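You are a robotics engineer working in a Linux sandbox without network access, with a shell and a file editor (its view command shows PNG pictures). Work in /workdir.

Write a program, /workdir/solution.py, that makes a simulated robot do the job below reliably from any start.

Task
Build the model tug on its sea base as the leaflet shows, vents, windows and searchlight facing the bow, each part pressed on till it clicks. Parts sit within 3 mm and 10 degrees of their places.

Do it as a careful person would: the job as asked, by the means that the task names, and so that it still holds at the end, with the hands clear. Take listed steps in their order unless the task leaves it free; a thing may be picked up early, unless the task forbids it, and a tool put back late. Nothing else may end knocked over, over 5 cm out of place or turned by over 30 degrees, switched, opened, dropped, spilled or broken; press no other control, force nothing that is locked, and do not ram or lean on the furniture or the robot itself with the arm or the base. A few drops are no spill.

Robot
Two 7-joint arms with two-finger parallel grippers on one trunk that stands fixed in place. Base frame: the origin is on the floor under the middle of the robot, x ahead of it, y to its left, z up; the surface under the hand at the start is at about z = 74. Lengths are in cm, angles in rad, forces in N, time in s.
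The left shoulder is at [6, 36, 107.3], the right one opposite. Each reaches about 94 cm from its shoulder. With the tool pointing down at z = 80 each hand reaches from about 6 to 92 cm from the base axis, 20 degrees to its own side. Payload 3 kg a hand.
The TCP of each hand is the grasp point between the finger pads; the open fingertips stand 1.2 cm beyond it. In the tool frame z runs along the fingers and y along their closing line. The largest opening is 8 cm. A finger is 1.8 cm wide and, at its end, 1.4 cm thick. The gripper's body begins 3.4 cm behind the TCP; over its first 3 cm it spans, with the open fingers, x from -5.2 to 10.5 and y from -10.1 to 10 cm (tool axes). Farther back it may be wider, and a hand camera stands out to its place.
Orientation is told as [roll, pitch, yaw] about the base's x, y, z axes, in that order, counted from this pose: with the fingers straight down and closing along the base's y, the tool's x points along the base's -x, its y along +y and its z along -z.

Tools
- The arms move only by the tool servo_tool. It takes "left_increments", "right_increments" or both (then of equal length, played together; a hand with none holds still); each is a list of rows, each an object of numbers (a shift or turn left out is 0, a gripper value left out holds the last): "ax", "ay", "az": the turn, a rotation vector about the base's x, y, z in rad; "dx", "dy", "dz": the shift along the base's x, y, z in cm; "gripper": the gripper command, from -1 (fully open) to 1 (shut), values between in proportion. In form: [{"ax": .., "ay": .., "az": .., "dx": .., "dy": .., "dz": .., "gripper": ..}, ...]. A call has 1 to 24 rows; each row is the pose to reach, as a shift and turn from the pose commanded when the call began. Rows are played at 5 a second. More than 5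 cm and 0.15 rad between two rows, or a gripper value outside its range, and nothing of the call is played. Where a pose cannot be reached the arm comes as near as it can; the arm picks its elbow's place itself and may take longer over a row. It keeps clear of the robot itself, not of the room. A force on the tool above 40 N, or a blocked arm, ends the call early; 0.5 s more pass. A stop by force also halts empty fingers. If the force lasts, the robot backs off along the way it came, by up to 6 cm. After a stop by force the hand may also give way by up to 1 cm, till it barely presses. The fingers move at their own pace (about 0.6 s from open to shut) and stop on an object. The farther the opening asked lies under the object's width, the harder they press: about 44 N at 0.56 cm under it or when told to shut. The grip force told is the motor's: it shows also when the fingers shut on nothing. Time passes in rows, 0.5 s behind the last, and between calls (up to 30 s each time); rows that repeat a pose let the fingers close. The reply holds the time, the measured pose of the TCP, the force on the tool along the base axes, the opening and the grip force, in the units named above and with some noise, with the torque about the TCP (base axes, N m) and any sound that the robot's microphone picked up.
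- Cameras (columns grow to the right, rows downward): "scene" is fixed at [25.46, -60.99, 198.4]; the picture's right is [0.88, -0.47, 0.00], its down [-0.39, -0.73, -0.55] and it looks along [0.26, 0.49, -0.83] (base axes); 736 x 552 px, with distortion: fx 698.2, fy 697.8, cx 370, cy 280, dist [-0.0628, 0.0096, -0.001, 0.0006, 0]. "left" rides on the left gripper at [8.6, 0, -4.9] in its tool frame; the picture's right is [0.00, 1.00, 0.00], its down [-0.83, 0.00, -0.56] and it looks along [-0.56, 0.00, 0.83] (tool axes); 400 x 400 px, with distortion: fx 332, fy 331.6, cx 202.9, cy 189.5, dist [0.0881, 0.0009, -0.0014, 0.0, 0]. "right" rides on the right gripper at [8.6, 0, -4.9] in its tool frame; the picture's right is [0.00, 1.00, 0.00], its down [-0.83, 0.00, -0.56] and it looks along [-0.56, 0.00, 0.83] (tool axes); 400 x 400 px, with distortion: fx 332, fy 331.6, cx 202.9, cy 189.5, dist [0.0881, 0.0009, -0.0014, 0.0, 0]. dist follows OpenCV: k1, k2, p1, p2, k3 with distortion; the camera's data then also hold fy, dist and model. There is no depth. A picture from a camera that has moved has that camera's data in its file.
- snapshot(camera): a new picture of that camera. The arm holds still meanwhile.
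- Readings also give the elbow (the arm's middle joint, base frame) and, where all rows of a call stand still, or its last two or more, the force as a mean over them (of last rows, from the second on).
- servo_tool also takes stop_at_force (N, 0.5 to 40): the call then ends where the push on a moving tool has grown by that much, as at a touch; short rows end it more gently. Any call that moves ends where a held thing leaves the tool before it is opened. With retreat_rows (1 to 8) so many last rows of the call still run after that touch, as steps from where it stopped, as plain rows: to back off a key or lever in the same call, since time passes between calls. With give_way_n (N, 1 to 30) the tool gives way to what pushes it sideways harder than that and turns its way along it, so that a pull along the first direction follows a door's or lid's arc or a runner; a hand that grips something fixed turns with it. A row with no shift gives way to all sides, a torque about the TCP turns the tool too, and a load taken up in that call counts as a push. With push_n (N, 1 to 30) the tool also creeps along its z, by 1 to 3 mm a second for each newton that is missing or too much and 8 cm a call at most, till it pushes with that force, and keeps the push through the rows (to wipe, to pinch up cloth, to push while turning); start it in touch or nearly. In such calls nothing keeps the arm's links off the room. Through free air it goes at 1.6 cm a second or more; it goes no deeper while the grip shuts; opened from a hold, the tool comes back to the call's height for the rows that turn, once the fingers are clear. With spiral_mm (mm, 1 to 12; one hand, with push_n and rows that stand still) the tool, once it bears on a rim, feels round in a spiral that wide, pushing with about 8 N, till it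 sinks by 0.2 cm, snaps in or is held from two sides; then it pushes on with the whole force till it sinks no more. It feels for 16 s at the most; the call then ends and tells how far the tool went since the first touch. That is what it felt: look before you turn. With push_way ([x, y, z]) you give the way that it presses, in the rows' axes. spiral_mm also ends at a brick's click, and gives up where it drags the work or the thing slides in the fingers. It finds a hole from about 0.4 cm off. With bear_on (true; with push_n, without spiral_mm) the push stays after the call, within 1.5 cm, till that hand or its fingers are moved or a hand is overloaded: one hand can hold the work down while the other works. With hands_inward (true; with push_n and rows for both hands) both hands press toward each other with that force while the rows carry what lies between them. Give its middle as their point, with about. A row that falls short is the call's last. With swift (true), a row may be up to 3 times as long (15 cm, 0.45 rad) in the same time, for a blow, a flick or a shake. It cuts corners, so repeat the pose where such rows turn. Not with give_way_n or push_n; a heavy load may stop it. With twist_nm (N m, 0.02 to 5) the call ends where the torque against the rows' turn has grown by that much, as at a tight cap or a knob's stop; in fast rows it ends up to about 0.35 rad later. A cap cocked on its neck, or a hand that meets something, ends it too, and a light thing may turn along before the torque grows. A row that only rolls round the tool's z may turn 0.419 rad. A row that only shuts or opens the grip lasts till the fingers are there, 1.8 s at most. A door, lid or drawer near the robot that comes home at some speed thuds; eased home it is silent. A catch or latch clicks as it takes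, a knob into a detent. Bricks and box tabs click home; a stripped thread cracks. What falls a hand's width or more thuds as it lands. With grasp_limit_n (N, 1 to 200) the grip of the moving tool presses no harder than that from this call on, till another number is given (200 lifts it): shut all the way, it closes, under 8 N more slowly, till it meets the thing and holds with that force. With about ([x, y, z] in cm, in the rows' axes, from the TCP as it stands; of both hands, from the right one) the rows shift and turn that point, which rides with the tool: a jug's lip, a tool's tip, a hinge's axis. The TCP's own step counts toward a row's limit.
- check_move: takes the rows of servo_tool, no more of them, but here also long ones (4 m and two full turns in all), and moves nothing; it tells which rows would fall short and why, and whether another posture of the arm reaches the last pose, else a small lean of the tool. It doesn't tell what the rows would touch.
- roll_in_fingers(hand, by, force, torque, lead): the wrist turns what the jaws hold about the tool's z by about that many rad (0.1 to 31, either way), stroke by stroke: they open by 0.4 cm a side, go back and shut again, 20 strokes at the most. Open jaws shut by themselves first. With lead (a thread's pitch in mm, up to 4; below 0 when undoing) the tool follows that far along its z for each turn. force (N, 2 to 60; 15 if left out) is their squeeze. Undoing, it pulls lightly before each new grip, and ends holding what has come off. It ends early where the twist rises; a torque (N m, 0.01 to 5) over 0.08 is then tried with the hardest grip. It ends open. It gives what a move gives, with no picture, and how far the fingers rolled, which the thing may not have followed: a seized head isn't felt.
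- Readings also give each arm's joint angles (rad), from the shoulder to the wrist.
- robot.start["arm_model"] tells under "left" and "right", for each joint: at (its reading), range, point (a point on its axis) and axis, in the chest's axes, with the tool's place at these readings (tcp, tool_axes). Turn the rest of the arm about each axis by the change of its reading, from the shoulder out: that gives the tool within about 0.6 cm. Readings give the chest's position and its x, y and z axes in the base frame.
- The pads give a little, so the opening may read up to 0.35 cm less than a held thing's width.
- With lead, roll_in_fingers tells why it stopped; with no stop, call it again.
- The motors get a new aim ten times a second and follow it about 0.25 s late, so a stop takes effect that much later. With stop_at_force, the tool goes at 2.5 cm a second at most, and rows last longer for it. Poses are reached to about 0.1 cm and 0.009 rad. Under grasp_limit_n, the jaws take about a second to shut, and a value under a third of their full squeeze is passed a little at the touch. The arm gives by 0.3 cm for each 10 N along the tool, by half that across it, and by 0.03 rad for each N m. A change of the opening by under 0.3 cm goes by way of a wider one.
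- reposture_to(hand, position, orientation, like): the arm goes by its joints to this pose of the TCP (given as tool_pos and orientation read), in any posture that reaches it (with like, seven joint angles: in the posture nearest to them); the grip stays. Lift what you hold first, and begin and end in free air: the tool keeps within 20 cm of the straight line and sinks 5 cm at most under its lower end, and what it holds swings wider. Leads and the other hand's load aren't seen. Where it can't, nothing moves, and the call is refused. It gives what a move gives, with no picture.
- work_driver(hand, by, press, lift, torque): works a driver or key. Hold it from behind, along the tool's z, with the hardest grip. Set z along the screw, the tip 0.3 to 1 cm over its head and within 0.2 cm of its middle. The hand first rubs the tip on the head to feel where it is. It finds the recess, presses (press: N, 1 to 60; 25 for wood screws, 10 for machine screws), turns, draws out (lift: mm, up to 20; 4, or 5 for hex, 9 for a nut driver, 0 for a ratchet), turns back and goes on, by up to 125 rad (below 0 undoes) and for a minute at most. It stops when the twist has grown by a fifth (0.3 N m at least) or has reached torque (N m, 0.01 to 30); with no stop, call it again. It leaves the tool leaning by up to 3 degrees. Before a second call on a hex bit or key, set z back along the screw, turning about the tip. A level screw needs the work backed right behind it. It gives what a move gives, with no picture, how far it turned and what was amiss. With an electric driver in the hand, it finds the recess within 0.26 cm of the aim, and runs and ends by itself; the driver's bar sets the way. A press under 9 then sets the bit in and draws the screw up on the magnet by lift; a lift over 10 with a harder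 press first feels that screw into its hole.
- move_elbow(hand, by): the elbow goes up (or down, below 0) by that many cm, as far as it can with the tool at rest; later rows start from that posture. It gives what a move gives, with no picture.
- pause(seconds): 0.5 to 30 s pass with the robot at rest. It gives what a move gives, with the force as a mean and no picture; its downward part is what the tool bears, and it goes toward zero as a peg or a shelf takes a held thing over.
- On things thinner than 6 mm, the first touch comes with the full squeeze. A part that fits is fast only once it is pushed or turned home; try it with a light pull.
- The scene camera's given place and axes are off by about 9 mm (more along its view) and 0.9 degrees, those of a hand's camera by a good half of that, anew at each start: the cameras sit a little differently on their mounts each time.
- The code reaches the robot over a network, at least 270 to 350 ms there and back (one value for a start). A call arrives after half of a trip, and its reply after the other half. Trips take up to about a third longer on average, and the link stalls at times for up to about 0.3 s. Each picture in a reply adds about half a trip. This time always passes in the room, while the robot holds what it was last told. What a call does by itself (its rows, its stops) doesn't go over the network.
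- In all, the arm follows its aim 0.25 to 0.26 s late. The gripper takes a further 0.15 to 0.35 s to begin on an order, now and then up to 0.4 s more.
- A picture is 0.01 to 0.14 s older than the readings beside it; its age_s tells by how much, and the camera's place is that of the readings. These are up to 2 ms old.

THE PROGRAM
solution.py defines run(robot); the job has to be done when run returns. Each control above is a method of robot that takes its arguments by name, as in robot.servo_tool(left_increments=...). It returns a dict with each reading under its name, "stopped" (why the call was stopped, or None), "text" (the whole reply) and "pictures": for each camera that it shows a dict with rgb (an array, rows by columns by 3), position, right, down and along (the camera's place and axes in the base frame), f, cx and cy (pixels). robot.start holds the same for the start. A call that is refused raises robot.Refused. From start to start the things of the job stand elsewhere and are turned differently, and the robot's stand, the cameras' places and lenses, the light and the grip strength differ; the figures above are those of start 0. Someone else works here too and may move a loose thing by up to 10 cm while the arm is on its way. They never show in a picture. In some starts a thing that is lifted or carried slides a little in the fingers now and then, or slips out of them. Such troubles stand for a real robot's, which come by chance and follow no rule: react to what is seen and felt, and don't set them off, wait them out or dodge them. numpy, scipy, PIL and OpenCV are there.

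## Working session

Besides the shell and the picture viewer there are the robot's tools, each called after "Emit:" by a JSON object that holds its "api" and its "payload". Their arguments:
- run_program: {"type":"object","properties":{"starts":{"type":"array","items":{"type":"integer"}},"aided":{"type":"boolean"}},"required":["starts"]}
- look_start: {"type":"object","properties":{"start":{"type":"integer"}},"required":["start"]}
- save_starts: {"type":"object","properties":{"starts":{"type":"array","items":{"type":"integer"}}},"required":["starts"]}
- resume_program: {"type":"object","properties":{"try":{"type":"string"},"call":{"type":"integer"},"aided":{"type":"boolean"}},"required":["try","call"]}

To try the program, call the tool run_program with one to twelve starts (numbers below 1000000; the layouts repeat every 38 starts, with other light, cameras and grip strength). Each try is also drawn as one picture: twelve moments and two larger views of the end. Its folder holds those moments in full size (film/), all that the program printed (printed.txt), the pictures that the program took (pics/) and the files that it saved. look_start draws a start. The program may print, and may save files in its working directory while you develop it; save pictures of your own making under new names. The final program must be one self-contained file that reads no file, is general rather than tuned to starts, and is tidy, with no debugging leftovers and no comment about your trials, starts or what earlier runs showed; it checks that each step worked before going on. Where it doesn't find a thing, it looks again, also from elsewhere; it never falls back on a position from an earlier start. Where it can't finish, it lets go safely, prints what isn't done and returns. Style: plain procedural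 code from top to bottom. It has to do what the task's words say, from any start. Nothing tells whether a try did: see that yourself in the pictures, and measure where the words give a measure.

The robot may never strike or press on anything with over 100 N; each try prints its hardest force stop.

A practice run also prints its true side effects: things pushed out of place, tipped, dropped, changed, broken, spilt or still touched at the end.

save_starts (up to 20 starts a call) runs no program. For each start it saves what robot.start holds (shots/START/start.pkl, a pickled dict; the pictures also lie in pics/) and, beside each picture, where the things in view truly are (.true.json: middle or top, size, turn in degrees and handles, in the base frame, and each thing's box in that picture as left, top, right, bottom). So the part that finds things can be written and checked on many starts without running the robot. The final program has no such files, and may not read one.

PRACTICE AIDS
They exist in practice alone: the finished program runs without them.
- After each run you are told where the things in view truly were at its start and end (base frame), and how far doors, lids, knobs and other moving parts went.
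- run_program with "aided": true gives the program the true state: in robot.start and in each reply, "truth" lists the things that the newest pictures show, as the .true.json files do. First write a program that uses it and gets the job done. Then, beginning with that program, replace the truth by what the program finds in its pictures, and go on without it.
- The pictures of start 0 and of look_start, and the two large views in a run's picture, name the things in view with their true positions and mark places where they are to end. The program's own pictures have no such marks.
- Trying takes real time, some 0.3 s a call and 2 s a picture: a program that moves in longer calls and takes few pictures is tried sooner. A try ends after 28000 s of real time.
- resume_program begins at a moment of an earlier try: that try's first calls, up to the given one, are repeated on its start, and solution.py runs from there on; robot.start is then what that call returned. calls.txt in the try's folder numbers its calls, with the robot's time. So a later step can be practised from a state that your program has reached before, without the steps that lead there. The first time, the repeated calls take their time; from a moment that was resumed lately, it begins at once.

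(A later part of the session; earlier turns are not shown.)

```bash
cd /workdir && wc -l src/*.py && cat src/h_job.py
```

```text
  162 src/a_head.py
  128 src/b_parts.py
  118 src/c_arm.py
   54 src/d_see.py
  122 src/e_fit.py
  277 src/f_room.py
  351 src/g_plan.py
  629 src/h_job.py
 1841 total


# ---------------------------------------------------------------- looking round

LOOK_Z = 103.0
SURVEY = [(42, 10, 0.0), (44, 30, 0.0), (52, 10, 0.9), (70, 8, 0.1), (71, 32, -0.1), (60, 38, -1.2)]
# Views from over the table's sides tell how tall the things there are.
OUTLOOKS = [(48, 53, -0.5), (68, 50, -1.35)]
# Ways to look at a point: their cost, how much farther off the camera is, and how much steeper than usual it looks.
SLANTS = [(0, 0, -0.1), (0.1, 0, -0.35), (0.2, 7, -0.25), (0.3, 7, -0.4), (0.4, 0, 0.2), (0.6, 3, 0.45)]
# The certainty from which a part counts as seen; much else looks like the pale ones.
SURE = {kind: 0.24 for kind in GRIPS} | {"deckhouse": 0.45, "vent": 0.35, "roof": 0.38}


def look(hand):
    return read_table(take_view(hand))


def park_pose(hand):
    return tool_at((38, 44 * SIDE[hand], 105), -0.9 * SIDE[hand])


def park(hand):
    """Takes a hand out of the way, and its arm back to an easy posture. Tells whether it got there."""
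    def there():
        return np.linalg.norm(tool_pose(hand)[:3, 3] - pose[:3, 3]) < 2

    pose, key = park_pose(hand), f"{hand}_joint angles"
    if there():
        return True
    if travel(hand, pose, 8) if "others" in job else move(hand, pose, width=8):
        if np.abs(np.subtract(rig["reading"][key], rig["easy"].setdefault(hand, rig["reading"][key]))).max() < 0.6:
            return True
    elif not move(hand, shifted(tool_pose(hand), UP * (LOOK_Z - tool_pose(hand)[2, 3])), stop_at_force=8):
        return False
    try:
        note(rig["robot"].reposture_to(hand=hand, position=pose[:3, 3].tolist(), orientation=[0, 0, -0.9 * SIDE[hand]],
                                       like=rig["easy"].get(hand, rig["start"][key])))
    except rig["robot"].Refused:
        pass
    return there()


def can_look(hand, pose):
    return reach_to_spare(hand, pose) > 0.5 and (
        "others" not in job or clearances(hand, pose, hand_boxes(8), obstacles()).min() > 1.2)


def look_from(hand, poses):
    """Views from those of the poses that the hand gets to."""
    go, views = travel if "others" in job else move, []
    for pose in poses:
        if park(OTHER[hand]) and can_look(hand, pose):
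            if go(hand, pose, width=8) or (park(hand) and go(hand, pose, width=8)):
                views.append(look(hand))
    return views


def look_round(target, distance, hand=None):
    """Views of a point from three sides: from the robot's side, unless the boat hides it from there."""
    hand = hand or ("left" if target[1] > 0 else "right")
    heading, choices, chosen = np.arctan2(*(target - shoulder(hand))[1::-1]), [], []
    for yaw, (cost, farther, pitch) in product(np.arange(-6, 7) * 0.45, SLANTS):
        pose = aimed_at(hand, target, distance + farther, heading + yaw, pitch)
        if can_look(hand, pose):
            choices.append((yaw, cost + 4 * (not can_see(hand, pose, target + 0.3 * UP)), pose))
    for wish in (0, -0.9, 0.9):
        if choices:
            chosen.append(min(choices, key=lambda choice: choice[1] + abs(choice[0] - wish)))
            choices = [choice for choice in choices if abs(choice[0] - chosen[-1][0]) > 0.2]
    return look_from(hand, [pose for _, _, pose in sorted(chosen, key=first)])


def look_down_on(target, distance, pitches):
    """Views of a point from all round, three from each hand."""
    return [view for hand in HANDS[::-1] for view in look_from(hand, [
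        aimed_at(hand, target, distance, wrist_window(hand, target)[0] + SIDE[hand] * yaw, pitch)
        for yaw, pitch in zip((-1.9, 0, 1.9), pitches)])]


def survey(aside=0, viewpoints=SURVEY):
    """Views of the whole table from both hands; aside varies the viewpoints."""
    return [view for hand in HANDS for view in look_from(hand, [
        tool_at((x - 3 * aside, SIDE[hand] * (y + 3 * aside), LOOK_Z), SIDE[hand] * (yaw - 0.3 * aside))
        for x, y, yaw in viewpoints])]


def calibrate(views):
    """Finds the sea base, and on it how each camera truly sits on its hand. Adds its views to the others."""
    guess = guess_base(views)
    if guess is None:
        return None
    views += look_down_on(guess[:3, 3] + 2 * UP, 28, (0.15, 0, 0.15))
    guess, fits = guess_base(views), []
    for yaw in (0, np.pi):
        rig["trim"] = {hand: np.eye(4) for hand in HANDS}
        fit = fit_pose(MODELS["base"], guess @ upright(0, 0, 0, yaw), views, (), (30, 20, 12, 6, 3, 2), trimmed=HANDS)
        fits.append((*fit, rig["trim"]))
    pose, share, rig["trim"] = max(fits, key=second)
    return pose if share > 0.68 else None


def calibrate_closely(views):
    """Refines the base's pose and the cameras' mounts with close views of the sea from opposite sides."""
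    target = carry(job["base"], (7, -1.5, 2.4))
    for hand in HANDS:
        middle, _ = wrist_window(hand, target)
        views = views + look_from(hand, [aimed_at(hand, target, 15, middle + yaw) for yaw in (-1.6, 0, 1.6)])
    job["base"] = fit_pose(MODELS["base"], job["base"], views, scene_without()[1:], (6, 3, 2, 2), trimmed=HANDS)[0]


def lie_near(kind, pose, other):
    return np.linalg.norm(carry(pose - other, MODELS[kind]["middle"])) < 6


def search(part, views, guess=None):
    """Where some views show a part, anywhere or near a guessed pose: (certainty, pose), the best first."""
    kind, middle, others = part["kind"], MODELS[part["kind"]]["middle"], scene_without(part)
    region, hints = ~covered(others[1:], GRID, 0), [job["base"] @ upright(*job["seat"], 0)] * (not part["pressed"])
    if guess is not None:
        region &= np.linalg.norm(GRID - carry(guess, middle)[:2], axis=2) < 5
        hints.append(guess)
    if part["last"] is None:
        found = search_standing(kind, views, others)
    else:
        found = search_fallen(kind, views, others, region, job["foreign"] & (GRID[..., 0] > TABLE_FRONT + 3), hints)
    return [(certainty, pose) for certainty, pose in found if (guess is None or lie_near(kind, pose, guess))
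            and not covered(others[1:2], carry(pose, [middle])[:, :2], 0)[0]]


def map_table():
    """Looks over the table till it knows the base, the leaflet's stand and all else that stands there."""
    views = [read_table(view_of(hand, rig["start"]["pictures"][hand])) for hand in HANDS]
    for attempt in range(3):
        views += survey(attempt)
        job["base"] = calibrate(views)
        job["leaflet"] = None if job["base"] is None else find_leaflet(views, [(job["boat"], job["base"])])
        if job["leaflet"] is not None:
            break
        views = []
    else:
        return False
    for part in sorted(job["loose"], key=lambda part: -MODELS[part["kind"]]["radius"]):
        spot(part, views, search(part, views))
    job["others"] = other_things(views + survey(0, OUTLOOKS), scene_without())
    taken, seen = carve(views, at_height(GRID, TABLE_Z + 0.6))
    job["foreign"] = cv2.dilate((taken & ~covered(scene_without(), GRID, 2.5)).astype(np.uint8), np.ones((5, 5))) > 0
    bare = (~taken | covered(scene_without()[2:], GRID, 3)) & (seen > 1) & (np.abs(GRID - (67, 0)) < (22, 47)).all(2)
    job["bare"] = cv2.erode(bare.astype(np.uint8), np.ones((15, 15))) > 0
    calibrate_closely(views)
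    return True


def spot(part, views, found):
    """Takes the best of what a search found in some views for the part, if it is sure enough, and tells so."""
    kind = part["kind"]
    if found and found[0][0] > SURE[kind]:
        part.update(pose=found[0][1], socket=False,
                    views=views_of(MODELS[kind], found[0][1], views, (job["boat"], job["base"]))[:4])
    return part["pose"] is not None


def sweeps(part):
    """Sets of views in which to seek a part: of where it last was, of the boat and of the whole table."""
    last, middle = part["last"], job["base"][:3, 3] + 3 * UP
    on_boat = last is not None and covered(scene_without()[:1], last[None, :2], 2)[0]
    if on_boat:
        yield look_down_on(middle, 31, (0.25, 0.25, 0.25))
    if last is not None:
        yield look_round(np.r_[last[:2], TABLE_Z], 36)
    yield survey(0, SURVEY + OUTLOOKS)
    yield survey(1)
    yield look_down_on(middle, 34, (0.4, 0.1, 0.4) if on_boat else (0.25, 0.25, 0.25))
    yield survey(-1)


def seek(part):
    """Looks for a part, however it may lie, and makes sure of it from close by. Tells whether it was found."""
    kind, model = part["kind"], MODELS[part["kind"]]
    for views in sweeps(part):
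        found = [pose for certainty, pose in search(part, views) if certainty > 0.4 * SURE[kind]]
        for _ in range(3):
            if not found:
                break
            close = look_round(carry(found[0], model["middle"]), 19 + 1.2 * model["radius"])
            if spot(part, close, search(part, close, found[0])):
                if part["last"] is None:
                    job["others"] = job["others"][~covered([(model, part["pose"])], job["others"][:, :2], 2.5)]
                    job["foreign"] &= ~covered([(model, part["pose"])], GRID, 3.5)
                return True
            found = [pose for pose in found if not lie_near(kind, pose, found[0])]
    return False


def recheck(part, view):
    """Refits a loose part to a close view, and tells whether it is still about where it was."""
    kind, others, level = part["kind"], scene_without(part), tilt_of(part["pose"]) < 0.01
    if not can_see(view["hand"], view["tool"], carry(part["pose"], MODELS[kind]["middle"]) + 0.5 * UP):
        return True
    pose, share = fit_pose(MODELS[kind], part["pose"], [view], others, WIDE)
    moved = np.linalg.norm((pose - part["pose"])[:3, 3])
    if share < max(0.25, 0.3 + 0.15 * level - 0.1 * len(part["failed"])) or (kind == "hull" and moved > 0.8):
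        part.update(last=part["pose"][:3, 3], pose=None)
        return False
    part["views"] = [view] + part["views"] * int(moved < 0.4)
    pose = settle(kind, pose, part["views"], others)[1]
    if kind in ROUND and level:
        pose = upright(*pose[:3, 3], yaw_of(part["pose"]))
    change, part["pose"] = inverse(part["pose"]) @ pose, pose
    return np.linalg.norm(change[:3, 3]) < 0.8 and np.linalg.norm(turn_vector(change)) < 0.2


def fit_boat(pose, views, others=(), reaches=(9, 4, 2, 2)):
    return fit_pose(job["boat"], pose, views, [*scene_without()[1:], *others], reaches, (1, 1, 1e-4, 1e-5, 1e-5, 0.1))


def refit_boat(views, others=()):
    """Refits the boat to some views, and tells whether they show it about where it was."""
    pose, share = fit_boat(job["base"], views, others)
    shown = share > (0.3 if np.linalg.norm((pose - job["base"])[:3, 3]) < 0.25 else 0.5)
    if shown:
        job["base"] = pose
    return shown


def find_boat(hand):
    """Looks for the boat round where it last was, and tells whether it is there."""
    for distance in (40, 46):
        views = look_round(job["base"][:3, 3], distance, hand)
        guess = guess_base(views, 12)
        starts = [job["base"]] + ([] if guess is None else [guess @ upright(0, 0, 0, yaw) for yaw in (0, np.pi)])
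        pose, share = max((fit_boat(start, views, (), (30, 20, 12, 6, 3, 2)) for start in starts), key=second)
        if share > 0.55:
            job["base"] = pose
            return True
    return False


# ---------------------------------------------------------------- handling a part

# How far a part may have moved as the fingers shut on it, and since: across them, along their closing line and up.
SHUTTING = (0.15, 0.15, 0.02, 0.003, 0.003, 0.02)
SLIDING = (0.02, 0.05, 0.4, 0.005, 0.02, 0.01)


def refit_held(part, view, doubt):
    """Refits how a part lies in the fingers, if the view shows it well enough."""
    kind, fits = part["kind"], []
    # In the hand's shade the grey roof may look brighter or darker than what lies behind it.
    view = dict(view, either_way=kind == "roof")
    for slide in (0, 0.35, 0.7) if doubt is SLIDING else (0,):
        pose, share = fit_pose(MODELS[kind], shifted(view["tool"] @ part["held"], -slide * UP), [view],
                               scene_without(part), (12, 6, 3, 2), (*doubt[:5], 1e-4 if kind in ROUND else doubt[5]),
                               turn(UP * yaw_of(view["tool"])))
        fits.append((share - 0.1 * slide, pose))
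    share, pose = max(fits, key=first)
    if share > 0.42:
        part["held"] = inverse(view["tool"]) @ pose


def back_off(hand, width):
    """Opens the fingers and draws them back along themselves."""
    set_opening(hand, min(width, 8))
    move(hand, shifted(tool_pose(hand), -3.5 * tool_pose(hand)[:3, 2]), pace=0.3)


def grasp(part, plan):
    """Shuts the fingers on a part by a planned grip, after a last close look. Tells whether they have it."""
    hand, grip, wide, tool = plan["hand"], plan["grip"], plan["width"] + GAP, part["pose"] @ plan["grip"]
    top = cloud(MODELS[part["kind"]], part["pose"])[:, 2].max() - tool[2, 3]
    before = [tool @ pose_of((0, 0, back)) for back in np.linspace((top + 3.5) / tool[2, 2], -3, 4)]
    job["hand"] = hand
    if park(OTHER[hand]) and travel(hand, max(before, key=lambda pose: reach_to_spare(hand, pose) > 0), wide):
        if recheck(part, look(hand)):
            tool = part["pose"] @ grip
            if (move(hand, tool @ pose_of((0, 0, -0.8)), stop_at_force=6)
                    and move(hand, tool, pace=0.07, stop_at_force=6)):
                set_opening(hand, 0, grasp_limit_n=200)
                if holds(hand, plan):
                    return True
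            back_off(hand, wide)
        elif part["pose"] is not None:
            return False
    part["failed"].append((hand, tool))
    park(hand)
    return False


def pick_up(part, plan):
    """Takes a part and lifts it. Tells whether it is in the hand."""
    hand, origin = plan["hand"], part["pose"]
    if not grasp(part, plan):
        return False
    held = pose_of((inverse(tool_pose(hand)) @ part["pose"])[:3, 3], plan["grip"][:3, :3].T)
    part.update(held=held, width=opening(hand), origin=origin, pose=None)
    if stands(origin):
        refit_held(part, look(hand), SHUTTING)
    move(hand, shifted(tool_pose(hand), 3 * UP), pace=0.4)
    return holds(hand, part)


def drag(part):
    """Draws a part with the fingertips to where it can be taken. Tells whether it could try."""
    plan = plan_drag(part, obstacles(part))
    if plan is None:
        return False
    hand, tool, way = plan
    job["hand"] = hand
    if not (park(OTHER[hand]) and travel(hand, shifted(tool, 3 * UP), 0)):
        return False
    move(hand, shifted(tool, 0.3 * UP), pace=0.08, stop_at_force=2)
    push_down(hand, 2)
    rows = rows_from(np.eye(4), [pose_of(share * way) for share in np.linspace(0.05, 1, 20)])
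    servo(hand, rows, push_n=2, push_way=[0, 0, -1])
    part.update(pose=None, last=tool_pose(hand)[:3, 3], failed=[], drags=part["drags"] + 1)
    move(hand, shifted(tool_pose(hand), 4 * UP), pace=0.3)
    return True


def socket_yaw(part, view, pose):
    """How the square socket in a round part's underside is turned in the part's frame, or None."""
    square = np.moveaxis(np.mgrid[-2:2:0.025, -2:2:0.025], 0, -1)
    tones, _ = sample(view, "tones", carry(pose, at_height(square, 0)))
    hue = (np.log(SOLIDS[part["kind"]][0][1]) @ TONES)[1:]
    coloured = (tones[..., 1:] @ hue / (hue @ hue) > 0.5).astype(np.uint8)
    outlines = cv2.findContours(coloured, cv2.RETR_EXTERNAL, cv2.CHAIN_APPROX_NONE)[0]
    if not outlines:
        return None
    face = cv2.fillConvexPoly(np.zeros_like(coloured), cv2.convexHull(max(outlines, key=cv2.contourArea)), 1)
    face = cv2.erode(face, cv2.getStructuringElement(cv2.MORPH_ELLIPSE, (17, 17))) > 0
    if not face.any():
        return None
    dark = face & (tones[..., 0] < np.mean(np.percentile(tones[face, 0], (10, 70))))
    count, patches, stats, _ = cv2.connectedComponentsWithStats(dark.astype(np.uint8))
    if count < 2:
        return None
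    hole = square[patches == 1 + stats[1:, cv2.CC_STAT_AREA].argmax()] @ (1, 1j)
    hole -= hole.mean()
    corners = np.sum(hole ** 4) / np.sum(np.abs(hole) ** 4)
    return np.angle(-corners) / 4 if abs(corners) > 0.25 and 0.4 < len(hole) * 0.025 ** 2 < 1.4 else None


def read_socket(hand, part):
    """Shows a round part's underside to the other hand, to learn how its socket is turned. Tells whether it did."""
    for lean in (1.25, 1.55, 1.4):
        plan = plan_showing(hand, part, lean)
        if plan and holds(hand, part) and park(OTHER[hand]) and travel(hand, plan[0]) and travel(OTHER[hand], plan[1]):
            yaw = socket_yaw(part, look(OTHER[hand]), tool_pose(hand) @ part["held"])
            if yaw is not None:
                part.update(held=part["held"] @ upright(0, 0, 0, yaw), socket=True)
                break
    return park(OTHER[hand]) and part["socket"]


def push_down(hand, force):
    """Pushes straight down, giving way to the sides, till something clicks or the tool sinks no more."""
    clicks = rig["heard"].count("snap")
    for _ in range(5):
        height = tool_pose(hand)[2, 3]
        servo(hand, [{}] * 10, push_n=force, push_way=[0, 0, -1], give_way_n=1)
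        if rig["heard"].count("snap") > clicks or tool_pose(hand)[2, 3] > height - 0.08:
            break


def let_go(hand, part):
    part.update(held=None, last=tool_pose(hand)[:3, 3])
    back_off(hand, part["width"] + RELEASE_GAP)


def put_down(hand, part):
    """Lets a held part go on a free place of the table, as upright as the grip allows, or else where it was taken."""
    _, release, fall, stance = best_release(part["kind"], part["held"], part["width"])
    spot_there = plan_rest(hand, part, release, stance)
    choices = [] if spot_there is None else [(spot_there @ release, spot_there @ stance)]
    for tool, pose in choices + [(part["origin"] @ inverse(part["held"]), part["origin"])]:
        if holds(hand, part) and travel(hand, shifted(tool, HOVER * UP)):
            held = part["held"]
            if stands(part["origin"]):
                refit_held(part, look(hand), SLIDING)
            slid = max(0, (tool @ (held - part["held"]))[2, 3])
            move(hand, shifted(tool, UP * (max(0, slid - fall) + 0.3 * (fall < 0.1))), pace=0.1, stop_at_force=3)
            if fall < 0.1:
                push_down(hand, 2)
            let_go(hand, part)
            if stands(part["origin"]) and tilt_of(pose) < 0.02:
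                part.update(pose=upright(*pose[:3, 3], yaw_of(pose)), views=[])
            return
    move(hand, shifted(tool_pose(hand), UP * (TABLE_Z - tool_pose(hand)[2, 3]) * holds(hand, part)), stop_at_force=2)
    let_go(hand, part)


# ---------------------------------------------------------------- pressing parts on

SHIFTS = [(0, 0), (0.15, 0), (-0.15, 0), (0, 0.15), (0, -0.15)]
FARTHER_SHIFTS = [(0.3, 0), (-0.3, 0), (0.2, 0.2), (-0.2, -0.2), (0.2, -0.2), (-0.2, 0.2)]
TWISTS = [0.07, -0.07, 0.14, -0.14]


def open_joints():
    """How many of the parts on the boat have not been heard to click, or have popped loose since."""
    return len(job["built"]) - rig["heard"].count("snap") + rig["heard"].count("pop")


def offsets_to_try(kind, depths):
    """Shifts and twists with which to feel for a peg. The twists are tried where the part came down deepest."""
    yield from ((shift, 0) for shift in SHIFTS)
    yield from ((min(depths, key=depths.get), twist) for twist in TWISTS if kind not in LONG)
    yield from ((shift, 0) for shift in FARTHER_SHIFTS)


def line_up(hand, part):
    """Looks at a held part and the boat under it, and tells whether the boat is still about where it was."""
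    view = look(hand)
    refit_held(part, view, SLIDING)
    load = [(MODELS[part["kind"]], view["tool"] @ part["held"])]
    if part["kind"] not in LONG and refit_boat([view], load):
        return True
    load.append((hand_model(opening(hand)), view["tool"]))
    pose, share = fit_boat(job["base"], [look(OTHER[hand])], load)
    return share > 0.4 and np.linalg.norm((pose - job["base"])[:3, 3]) < 1


def press_on(hand, part, place):
    """Lines a held part up over its place on the boat and pushes it onto its peg. Tells whether it went on."""
    def over(height, shift=(0, 0), twist=0.0):
        tool = shifted(job["base"] @ place @ upright(0, 0, 0, twist), height * UP) @ inverse(part["held"])
        return shifted(tool, turn(UP * yaw_of(tool)) @ (*shift, 0))

    def height():
        return tool_pose(hand)[2, 3] - over(0)[2, 3]

    def clicked():
        return rig["heard"].count("snap") > clicks and (all_closed or height() < clear - 0.35)

    def goes_on(shift, twist):
        if kind == "roof":
            # Clicked home while held, the roof would jerk the wheelhouse loose: fingertips press it on later.
            move(hand, over(0.28, shift, twist), pace=0.01, give_way_n=1, stop_at_force=3)
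            return height() < 0.43
        push_down(hand, force)
        if kind in LONG and height() > 0.3 and not clicked():
            servo(hand, [{}] * 6, push_n=force + 4, push_way=[0, 0, -1], spiral_mm=3)
        elif height() < clear - 0.55 and not clicked():
            push_down(hand, 1.5 * force)
        return height() < 0.25

    kind, depths, clicks, all_closed = part["kind"], {}, rig["heard"].count("snap"), open_joints() <= 0
    force, clear = PUSH.get(kind, LIGHT_PUSH), PEG_HEIGHTS[kind] + 0.3
    for found_anew in (False, True):
        if not (park(OTHER[hand]) and travel(hand, over(HOVER))):
            return clicked()
        if line_up(hand, part) or found_anew:
            break
        if not find_boat(OTHER[hand]):
            return False
    for shift, twist in offsets_to_try(kind, depths):
        arrived = holds(hand, part) and move(hand, over(clear, shift, twist), pace=0.15, stop_at_force=4)
        if (arrived and goes_on(shift, twist)) or clicked():
            return True
        if not arrived:
            break
        depths[shift] = min(height(), depths.get(shift, np.inf))
        move(hand, shifted(tool_pose(hand), (clear - height()) * UP), pace=0.15)
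    move(hand, shifted(tool_pose(hand), 1.5 * UP), pace=0.3)
    return False


def set_built(built):
    job["built"] = built
    job["boat"] = make_model(SOLIDS["base"] + [(carry(place, points), colour) for kind, place in built
                                               for points, colour in SOLIDS[kind]])


def count_as_built(part, place):
    set_built([*job["built"], (part["kind"], place)])
    job["loose"] = [other for other in job["loose"] if other is not part]


def dropped_onto_peg(part):
    """Whether a loose part sits on its own peg, so that it only has to be pressed."""
    offset, count = inverse(job["base"] @ upright(*job["seat"], 0)) @ part["pose"], SYMMETRY.get(part["kind"], 1)
    twist = 0 if part["kind"] in ROUND else abs(wrap(count * yaw_of(offset))) / count
    return np.linalg.norm(offset[:3, 3]) < 0.35 and tilt_of(offset) < 0.1 and twist < 0.2 and not part["pressed"]


def seat_part(hand, part):
    """Seats a held part and lets it go, unless there is too little room for the hand. Tells whether it is on."""
    for _ in range(2):
        if part["kind"] in ROUND and not (part["socket"] or read_socket(hand, part)):
            break
        cost, place = best_seat(hand, part["held"], part["kind"], part["width"], obstacles(part))
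        if cost > job["tightest"] + 1 or not holds(hand, part):
            break
        if press_on(hand, part, place):
            let_go(hand, part)
            count_as_built(part, place)
            return True
        part.update(socket=False, tried=True)
    return False


def fit_part(kind):
    """Brings a loose part of a kind to its seat, with as many new tries as it needs. Tells whether it is on."""
    part = min((part for part in job["loose"] if part["kind"] == kind),
               key=lambda part: (part["pose"] is None, part["last"] is None))
    for job["tightest"] in (4, 6, 8, 10):
        by_detour = REGRIP + next_grips(dict(part, socket=True), np.eye(4), obstacles(part))[0][0]
        if by_detour < HOPELESS:
            break
    for _ in range(24):
        if part["baffled"] > 2 or (part["pose"] is None and not seek(part)):
            return False
        if dropped_onto_peg(part):
            count_as_built(part, upright(*job["seat"], 0))
            return True
        standing = stands(part["pose"])
        plan = best_grip(part, part["pose"], grips_for(kind, part["pose"]), obstacles(part), standing * by_detour)
        dearest = (9 if kind in LONG and standing else 21) + 3 * part["drags"]
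        if (plan is None or plan["cost"] > dearest or len(part["failed"]) > 2) and drag(part):
            continue
        if plan is None:
            job["foreign"] |= covered([(MODELS[kind], part["pose"])], GRID, 2)
            part.update(pose=None, baffled=part["baffled"] + 1)
            continue
        hand = plan["hand"]
        if kind in LONG and standing:
            yaw = coordinates(hand, job["base"] @ upright(*job["seat"], 0) @ plan["grip"])[3]
            views = look_from(hand, [aimed_at(hand, carry(job["base"], job["seat"]), 20, yaw)])
            if not (refit_boat(views) or find_boat(hand)):
                return False
        if pick_up(part, plan) and standing:
            if seat_part(hand, part):
                return True
            job["tightest"] += holds(hand, part)
        if part["held"] is not None and holds(hand, part):
            put_down(hand, part)
            if part.pop("tried", False):
                part["pose"] = None
        elif part["held"] is not None:
            let_go(hand, part)
    return False


def touch(kind, place, factor):
    """Presses on a part of the boat with the fingertips. Gives how much too high it stands (0 if not reached)."""
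    pinching = kind == "wheelhouse" and any(other == "roof" for other, _ in job["built"])
    plan = plan_touch(kind, place, PINCH if pinching else TOUCHES[kind])
    if plan is None:
        return 0
    hand, tool, width = plan
    job["hand"], over = hand, shifted(tool, (3.6 if pinching else 2.2) * UP)
    if not (park(OTHER[hand]) and travel(hand, over, width)):
        return 0
    arrived = move(hand, tool if pinching else shifted(tool, 0.45 * UP), pace=0.08, stop_at_force=2)
    if pinching and arrived:
        servo(hand, rows_from(np.eye(4), [np.eye(4)] * 8, 0), grasp_limit_n=15, give_way_n=1)
    push_down(hand, factor * PUSH.get(kind, LIGHT_PUSH))
    height = tool_pose(hand)[2, 3] - tool[2, 3]
    if pinching:
        set_opening(hand, width)
    move(hand, shifted(tool_pose(hand), (over[2, 3] + 0.3 - tool_pose(hand)[2, 3]) * UP), pace=0.3)
    return 0 if pinching else height


def loose_part(kind, last=None):
    """What is known of a loose part. One that comes with a last place has been pressed on there in vain."""
    return dict(kind=kind, pose=None, last=last, held=None, socket=False, failed=[], baffled=0, drags=0,
                pressed=last is not None)


def close_joints(allowed):
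    """Presses on the boat's parts till no more joints are open than allowed: first on the newest and on those that
    carry others. A part that turns out not to sit on its peg counts as loose again."""
    entries = job["built"][::-1]
    likely = [k for k, (kind, _) in enumerate(entries) if k == 0 or kind in CARRIERS]
    for group in (likely, [k for k in range(len(entries)) if k not in likely]):
        for factor, k in product((1, 1.5), group):
            kind, place = entries[k]
            if open_joints() <= allowed:
                return
            if abs(touch(kind, place, factor)) > 0.4 and open_joints() > allowed and (k == 0 or kind not in CARRIERS):
                set_built([entry for entry in job["built"] if entry is not entries[k]])
                job["loose"].append(loose_part(kind, (job["base"] @ place)[:3, 3]))
                return


# ---------------------------------------------------------------- the job

def steps_left():
    return [step for step in STEPS if not any(np.allclose(place[:3, 3], step[2]) for _, place in job["built"])]


def build():
    """Fits the parts in the leaflet's order, and sees to it that each joint has clicked."""
    for _ in range(2 * len(STEPS)):
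        _, kind, job["seat"] = steps_left()[0]
        still_open = max(0, open_joints())
        if not fit_part(kind):
            return
        close_joints(still_open)
        if not steps_left():
            close_joints(0)
        if not steps_left():
            return


def run(robot):
    rig.update(robot=robot, start=robot.start, reading={}, pose={}, heard=[], table={}, easy={},
               trim={hand: np.eye(4) for hand in HANDS})
    note(robot.start)
    rig["mount"] = {hand: inverse(tool_pose(hand)) @ camera_frame(robot.start["pictures"][hand]) for hand in HANDS}
    job.clear()
    job.update(hand=None, seat=STEPS[0][2], loose=[loose_part(kind) for _, kind, _ in STEPS])
    set_built([])
    if not map_table():
        print("Not done: the sea base or the leaflet was not found.")
        return
    try:
        build()
    except robot.Refused as refusal:
        print("The robot refused a move:", refusal)
        if load_of(job["hand"]):
            put_down(job["hand"], load_of(job["hand"]))
    for hand in HANDS:
        park(hand)
    if steps_left():
        print("Not done:", ", ".join(name for name, _, _ in steps_left()))
    elif open_joints() > 0:
        print("Not done: a joint has not clicked.")
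```

```bash
cd /workdir && cat src/g_plan.py
```

```text
# ---------------------------------------------------------------- planning grips and paths

job = {}     # the boat so far and its pose, the leaflet's pose, the loose parts and the other things on the table
GAP = 1.6    # how much wider than a part the fingers open to take it
RELEASE_GAP = 1.2
TIP_ROOM = 0.2  # how far the fingertips stay over what a part stands on
REGRIP = 4   # the cost of putting a part down to take it anew
RESCUE = 14  # the cost of a grip that only gets a fallen part out of a tight place
HOPELESS = 20  # the cost of a grip by which a part cannot be seated
HOVER = 2.0  # the height over its seat from which a part is lined up
PITCHES, ROLLS = np.radians([0, 11, -11, 22, -22, 32, -32, 42, -42]), np.radians([0, 8, -8, 15, -15, 22, -22])


def stands(pose):
    return tilt_of(pose) < 0.45


def scene_without(part=None):
    loose = [(MODELS[p["kind"]], p["pose"]) for p in job["loose"] if p is not part and p["pose"] is not None]
    return [(job["boat"], job["base"]), (MODELS["leaflet"], job["leaflet"]), *loose]


def cloud(model, pose):
    if "cloud" not in model:
        model["cloud"] = np.vstack([model["corners"], skin_of(model, int(200 * model["radius"]))[0]])
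    return carry(pose, model["cloud"])


def hand_model(width):
    return make_model([(block(*box.T.ravel()), UNKNOWN) for box in hand_boxes(width)])


OPEN_HAND = hand_model(8)


def obstacles(part=None):
    return np.vstack([job["others"], *[cloud(*thing) for thing in scene_without(part)]])


def near(points, place, radius=34):
    return points[np.linalg.norm(points[:, :2] - place[:2], axis=1) < radius]


def gaps(pose, boxes, points):
    """How far each of some boxes, given in a pose's frame, stays from the points and from the table."""
    local = pose[:3, :3].T @ (points - pose[:3, 3]).T
    for axis in (2, 0, 1):
        local = local[:, (local[axis] > boxes[:, 0, axis].min() - 2) & (local[axis] < boxes[:, 1, axis].max() + 2)]
    x, y, z = (np.maximum(boxes[:, :1, axis] - local[axis], local[axis] - boxes[:, 1:, axis]) for axis in range(3))
    return (np.maximum(np.maximum(x, y), z).min(1, initial=2),
            (boxes * pose[2, :3]).min(1).sum(1) + pose[2, 3] - TABLE_Z)


def clearances(hand, pose, boxes, points):
    """The gaps of some boxes on a tool, followed by those of the forearm's end."""
    along = pose[:3, 2]
    aside = unit(np.cross(along, shoulder(hand) - pose[:3, 3]))
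    wrist = pose_of(pose[:3, 3] - WRIST_BACK * along, np.c_[np.cross(aside, along), aside, along])
    return np.hstack([gaps(pose, boxes, points), gaps(wrist, FOREARM_BOXES, points)])


def awkwardness(hand, pose, width, points):
    """The cost of working at a tool pose, and of the way in and out; infinite where the hand cannot."""
    spare, room, boxes = np.inf, np.inf, hand_boxes(width)
    for shift in (0 * UP, -3 * pose[:3, 2], 3 * UP, 9 * UP - 4 * pose[:3, 2]):
        spare = min(spare, reach_to_spare(hand, shifted(pose, shift)))
        if spare < 0.3:
            return np.inf
        apart, above = clearances(hand, shifted(pose, shift), boxes, points)
        room = min(room, apart[:6].min() * 4 - 0.2, apart[6:].min(), above[6:].min())
        if room < -0.5 or above.min() < 0.1:
            return np.inf
    return 0.1 * max(0, 4 - spare) + max(0, 1.5 - spare) + 0.6 * max(0, 1.5 - room) + 8 * max(0, 0.6 - room)


def can_see(hand, tool, point):
    """Whether the boat leaves a point in sight of a hand's camera."""
    return in_sight(job["boat"], job["base"], (tool @ rig["mount"][hand])[:3, 3], point)[0]


def best_seat(hand, held, kind, width, points):
    """The easiest way to seat a part that lies so in the hand: (cost, its pose on the base)."""
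    def cost(place):
        tool = job["base"] @ place @ inverse(held)
        blind = not can_see(hand, tool, (job["base"] @ place)[:3, 3] + 0.8 * UP)
        return awkwardness(hand, tool, width + RELEASE_GAP, points) + 1.5 * blind

    count = SYMMETRY.get(kind, 1)
    places = [upright(*job["seat"], 2 * np.pi * k / count) for k in range(count)]
    return min(((cost(place), place) for place in places), key=first)


def seating_cost(hand, part, grip, width, points, otherwise):
    """What it costs to seat a part by a grip, or what it costs otherwise if that is too tight a fit.
    As long as a socket has not been seen, this is a mean over its turns."""
    turns = np.radians((0, 30, 60)) if part["kind"] in ROUND and not part["socket"] else (0,)
    costs = [best_seat(hand, inverse(grip) @ upright(0, 0, 0, yaw), part["kind"], width, points)[0] for yaw in turns]
    return np.mean([cost if cost < job["tightest"] else otherwise for cost in costs])


def tool_turn(yaw, pitch=0.0, roll=0.0):
    return turn(UP * yaw) @ turn((0, pitch, 0)) @ turn((roll, 0, 0)) @ TOOL_DOWN


def lowest_points(rotation, width):
    """How high the lowest points of the fingers and of the rest of the hand are over the TCP."""
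    lowest = (hand_boxes(width) * rotation[2]).min(1).sum(1)
    return np.array([lowest[:6].min(), lowest[6:].min()])


def standing_grips(kind):
    """Ways to take a standing part, as (cost, the tool's pose in its frame, width), the plainest first."""
    grips = []
    rolls = ROLLS[:1] if kind in SLENDER else ROLLS
    for (angle, x, z, width, dislike), side, pitch, roll in product(GRIPS[kind], (90, -90), PITCHES, rolls):
        rotation = tool_turn(np.radians(angle + side), pitch, roll)
        fingers, body = z + lowest_points(rotation, width + GAP)
        raised = max(0, TIP_ROOM - fingers)
        if raised < (0.8 if width > 3.5 else 0.5) and body + raised > 0.4:
            cost = dislike + 2 * abs(pitch) + (4 if kind == "hull" else 12) * abs(roll)
            grips.append((cost, pose_of((x, 0, z + raised), rotation), width))
    return sorted(grips, key=first)


def best_release(kind, held, width):
    """How to let a held part go so that it ends most nearly upright, seen from the place on the table:
    (cost, the tool's pose, how far the part falls, the pose in which it comes to rest)."""
    model, releases = MODELS[kind], []
    leans = [*product(np.arange(-50, 51, 5), [0]), *product([0], np.arange(-55, 56, 10))]
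    for rotation in [held[:3, :3].T] + [tool_turn(0, *np.radians(lean)) for lean in leans]:
        pose, lean = set_down(model, rotation @ held[:3, :3]), tilt_of(rotation @ TOOL_DOWN)
        tool = pose @ inverse(held)
        fall = max(0, *((0.15, 0.7) - lowest_points(rotation, width + RELEASE_GAP) - tool[2, 3]))
        if lean < 1 and fall < 5:
            rested = tipped_to_rest(model, pose[:3, :3])
            swing = turn_vector(rested @ pose[:3, :3].T)
            unlucky = tipped_to_rest(model, turn(-0.12 * unit(swing)) @ pose[:3, :3])
            cost = 3 * (tilt_of(rested) + tilt_of(unlucky)) + 2 * np.linalg.norm(swing) + fall + 0.5 * lean
            releases.append((cost, shifted(tool, fall * UP), fall, set_down(model, rested)))
    return min(releases, key=first)


def pad_gap(model, grip, side):
    """How far from the TCP one finger's pad meets a part, by a grip given in the part's frame."""
    pad = carry(grip, [(x, 0, z) for x, z in product(np.linspace(-0.9, 0.9, 13), np.linspace(-0.3, 1.2, 11))])
    eye = carry(grip, (0, 500 * side, 0))
    return 500 - cast(model, np.eye(4), eye, unit(pad - eye))[0].min()


def grips_across(model, up, place, line):
    """Grips at a place on a fallen part that close along a line, all in the part's frame: (lean, grip, width)."""
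    for side, pitch in product((1, -1), np.radians([0, 12, -12, 24, -24, 38, -38, 50, -50])):
        along = turn(pitch * line) @ unit((line @ up) * line - up)
        grip = pose_of(place - 0.45 * along, np.c_[np.cross(side * line, along), side * line, along])
        fingers = (hand_boxes(np.ptp(model["corners"] @ line) + GAP)[:6] * (up @ grip[:3, :3])).min(1).sum(1).min()
        grip = shifted(grip, up * max(0, (model["corners"] @ up).min() + TIP_ROOM - grip[:3, 3] @ up - fingers))
        plus, minus = pad_gap(model, grip, 1), pad_gap(model, grip, -1)
        if 0.3 < plus + minus < 8 - GAP:
            yield abs(pitch), grip @ pose_of((0, (plus - minus) / 2, 0)), plus + minus


def lying_grips(kind, pose):
    """Ways to take a part that has fallen over. The better they serve to stand it up, the less they cost; the dearest
    serve only to get it out of a tight place."""
    model, up, grips = MODELS[kind], pose[2, :3], []
    lines = [line for line in np.eye(3) if abs(line @ up) < 0.45]
    if kind in (*ROUND, "vent", "mast") and abs(up[2]) < 0.8:
        lines = [unit(np.cross(up, UP)), unit(UP - up[2] * up)]
    for line in lines:
        if abs(line[2]) < 0.5 or kind in LONG:
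            for lean, grip, width in grips_across(model, up, np.insert(LYING_GRIPS[kind], 1, 0), line):
                grips.append((best_release(kind, inverse(grip), width)[0] + 0.5 * lean, grip, width))
        aside = unit(np.cross(line, up))
        for share in (0, 0.3, -0.3, 0.48, -0.48):
            place = model["middle"] + share * np.ptp(model["corners"] @ aside) * aside
            grips += [(RESCUE + lean + 9 * share ** 2, *rest) for lean, *rest in grips_across(model, up, place, line)]
    return sorted(grips, key=first)


def grips_for(kind, pose):
    return standing_grips(kind) if stands(pose) else lying_grips(kind, pose)


def best_grip(part, pose, grips, points, by_detour=None):
    """The best of some grips for a part at a pose, or None. Seating it counts too, if the cost is given
    of doing so by a detour over the table."""
    model, best = MODELS[part["kind"]], dict(cost=np.inf)
    around = near(np.vstack([points, cloud(model, pose)]), pose[:3, 3])
    at_seat = near(points, carry(job["base"], job["seat"]))
    for (cost, grip, width), hand in product(grips, HANDS):
        cost += 0.01 * abs(pose[1, 3] - 36 * SIDE[hand])
        cost += sum(2 for other, tool in part["failed"] if other == hand and np.abs(tool - pose @ grip).max() < 0.6)
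        if cost < best["cost"]:
            blind = not can_see(hand, pose @ grip @ pose_of((0, 0, -4)), carry(pose, model["middle"]) + 0.5 * UP)
            cost += awkwardness(hand, pose @ grip, width + GAP, around) + 1.5 * blind
        if cost < best["cost"] and by_detour:
            cost += seating_cost(hand, part, grip, width, at_seat, by_detour)
        if cost < best["cost"]:
            best = dict(cost=cost, hand=hand, grip=grip, width=width)
    return best if best["cost"] < np.inf else None


def drag_ways(part, points):
    """The free ways along which a part can be drawn, first those after which it is easiest to take."""
    start, ways = part["pose"], []
    skin, grips = cloud(MODELS[part["kind"]], start), grips_for(part["kind"], start)[:36]
    tree = cKDTree(points[points[:, 2] > skin[:, 2].min() + 0.3])
    present = tree.query(skin)[0].min()
    for distance, heading in product((4, 7), np.arange(12) * np.pi / 6):
        way = distance * turn(UP * heading)[:, 0]
        rooms = [tree.query(skin + share * way)[0].min() for share in (0.25, 0.5, 0.75, 1)]
        end = shifted(start, way)
        if min(rooms) > min(1.0, present - 0.2) and end[0, 3] > TABLE_FRONT + 4:
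            taking = best_grip(part, end, grips, points) or dict(cost=20 + 0.5 * end[0, 3])
            ways.append((taking["cost"] + 0.05 * distance - 0.3 * min(rooms[-1], 4), way))
    return [way for _, way in sorted(ways, key=first)]


# How shut fingers can bear on a thing: their lean, and the place on their tips that touches it.
FINGERTIPS = [(0, 0), (0, 0.7), (0, -0.7), (0.2, 0.6), (-0.2, -0.6), (0.4, -0.8), (-0.4, 0.8), (0.75, -0.8),
              (-0.75, 0.8)]


def plan_drag(part, points):
    """How shut fingertips can bear on a part and draw it to a better place: (hand, its pose, the way), or None."""
    model, touches = MODELS[part["kind"]], []
    skin, around = cloud(model, part["pose"]), near(points, part["pose"][:3, 3])
    for share in (0, -0.4, 0.4, -0.8, 0.8) if part["kind"] in LONG else (0,):
        place = carry(part["pose"], model["balance"] + (share * model["high"][0], 0, 0))
        place[2] = near(skin, place, 1.2)[:, 2].max()
        for hand, yaw, (pitch, edge) in product(HANDS, np.arange(12) * np.pi / 6, FINGERTIPS):
            tool = pose_of(place, tool_turn(yaw_of(job["base"]) + yaw, pitch)) @ pose_of((-edge, 0, -1.2))
            cost = awkwardness(hand, shifted(tool, 0.3 * UP), 0, around) + abs(pitch) + abs(edge) + 3 * abs(share)
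            if cost < np.inf:
                touches.append((cost, hand, tool))
    for way, (cost, hand, tool) in product(drag_ways(part, points), sorted(touches, key=first)[:12]):
        if all(awkwardness(hand, shifted(tool, 0.3 * UP + share * way), 0, around) < cost + 2 for share in (0.5, 1)):
            return hand, tool, way
    return None


def next_grips(part, stance, points):
    """The few grips that serve best once a part rests in a stance: (cost, hand, grip, width)."""
    at_seat, suited = near(points, carry(job["base"], job["seat"])), []
    for (cost, grip, width), hand in product(grips_for(part["kind"], stance), HANDS):
        if len(suited) < 8 or cost < suited[-1][0]:
            cost += seating_cost(hand, part, grip, width, at_seat, HOPELESS) if stands(stance) else 0
            suited = sorted([*suited, (cost, hand, grip, width)], key=first)[:8]
    return suited


def plan_rest(hand, part, release, stance):
    """A free place on the table, as a pose, where a held part can be let go and taken again a better way; or None."""
    model, points, best = MODELS[part["kind"]], obstacles(part), (np.inf, None)
    suited, tree = next_grips(part, stance, points), cKDTree(points[:, :2])
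    places = GRID[::8, ::8][job["bare"][::8, ::8]]
    merit = (np.minimum(tree.query(places)[0], model["radius"] + 7)
             - 0.15 * np.linalg.norm(places - (58, 8 * SIDE[hand]), axis=1))
    for _ in range(16):
        place = places[merit.argmax()]
        around = near(points, place)
        for yaw in np.arange(12) * np.pi / 6:
            spot = upright(*place, TABLE_Z, yaw)
            cost = awkwardness(hand, spot @ release, part["width"] + RELEASE_GAP, around)
            if cost < best[0] and tree.query(cloud(model, spot @ stance)[:, :2])[0].min() > 1.5:
                cost += min([40] + [more + awkwardness(taker, spot @ stance @ grip, width + GAP, around)
                                    for more, taker, grip, width in suited])
                best = min(best, (cost, spot), key=first)
        if not suited or best[0] < suited[0][0] + 1.2:
            break
        merit[np.linalg.norm(places - place, axis=1) < 7] = -np.inf
    return best[1]


def plan_touch(kind, place, spots):
    """How to reach one of some spots of a seated part with the fingertips: the hand, its pose and its opening."""
    pose, best = job["base"] @ place, (5, None)
    points = near(obstacles(), pose[:3, 3])
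    for pitch, (x, z, width), hand, degrees in product(PITCHES[:5], spots, HANDS, range(90, 450, 30)):
        cost = 4 * abs(pitch) + 0.3 * (degrees % 90 > 0) + 0.5 * (hand != job["hand"]) + 0.1 * width
        if cost < best[0] and (width == 0 or degrees % 180 == 0):
            rotation = tool_turn(np.radians(degrees), pitch)
            tip = (-0.6 * np.sign(rotation[2, 0]) * (pitch != 0), 0.4 * (kind == "mast"), 1.2)
            tool = pose @ pose_of((x, 0, z) - rotation @ tip, rotation)
            cost += awkwardness(hand, shifted(tool, 0.7 * UP), width, points)
            best = min(best, (cost, (hand, tool, width)), key=first)
    return best[1]


def plan_showing(hand, part, lean):
    """How a hand can show a held part's underside to the other, low over the table and far from its edges, in case it
    should fall: the two tools' poses, or None."""
    points, best = obstacles(), (np.inf, None)
    tree, leant = cKDTree(points), tool_at((0, 0, 0), 0, (-SIDE[hand] * lean, 0, 0))
    for z, x, y in product((84, 86, 89, 93, 98, 104), (66, 60, 54), range(-30, 31, 5)):
        cost = 0.2 * z + 0.01 * (x - 66) ** 2 + 0.03 * abs(y - 8 * SIDE[hand])
        tool = shifted(leant, (x, y, z) - carry(leant, part["held"][:3, 3]))
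        face = tool @ part["held"]
        sight = carry(face, np.outer(np.linspace(1, -15, 9), UP))
        if cost < best[0] and tree.query(sight)[0].min() > 3:
            viewpoint = aimed_at(OTHER[hand], sight[-1], 0, np.arctan2(face[1, 2], face[0, 2]), -0.97)
            cost += awkwardness(hand, tool, part["width"], points) + awkwardness(OTHER[hand], viewpoint, 8, points)
            best = min(best, (cost, (tool, viewpoint)), key=first)
    return best[1]


def load_of(hand):
    return next((part for part in job["loose"] if part["held"] is not None and hand == job["hand"]), None)


def holds(hand, part):
    return abs(opening(hand) - part["width"]) < 0.5 and opening(hand) > 0.1


def plan_way(hand, goal, boxes, may_rise):
    """The corners of a way up, across and down to a pose on which some boxes on the tool stay clear; or None."""
    start, best = tool_pose(hand), (0.3, None)
    points = np.vstack([obstacles(), cloud(OPEN_HAND, tool_pose(OTHER[hand]))])
    for rise, bend in product((0, 2, 4, 7, 10, 14, 18, 23, -3, -6, -10, -15, -30), (False, True)):
        level = max(start[2, 3], goal[2, 3]) + rise
        ends = [shifted(start, UP * max(0, level - start[2, 3]) * may_rise),
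                shifted(goal, UP * max(0, level - goal[2, 3]))]
        drawn_in = [shifted(pose, (min(0, 62 - pose[0, 3]), 0, 0)) for pose in ends]
        way, room = [ends[0], *drawn_in * bend, ends[1]], 2.0
        for pose in way[:1] * int(ends[0][2, 3] > start[2, 3]) + path_through(hand, way, 0.7):
            room = min(room, clearances(hand, pose, boxes, points).min(), 3 * reach_to_spare(hand, pose) + 1.2)
            if room <= best[0]:
                break
        best = max(best, (room, way), key=first)
        if room >= 2.0:
            break
    return best[1]


def travel(hand, goal, width=None):
    """Moves the tool and what it holds to a pose, clear of everything. Tells whether it got there."""
    boxes, load, gently = hand_boxes(max(opening(hand), width or 0)), load_of(hand), {}
    if load:
        width, gently = None, {"stop_at_force": 6}
        corners = carry(load["held"], MODELS[load["kind"]]["corners"])
        boxes = np.vstack([boxes, [[corners.min(0), corners.max(0)]]])
    for may_rise in (True, False):
        way = plan_way(hand, goal, boxes, may_rise)
        if way is not None and (way[0][2, 3] < tool_pose(hand)[2, 3] + 0.3 or move(hand, way[0])):
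            return move(hand, *way[1:], width=width) and (way[-1][2, 3] < goal[2, 3] + 0.3
                                                          or move(hand, goal, pace=0.6, **gently))
        if load and not holds(hand, load):
            break
    return False
```

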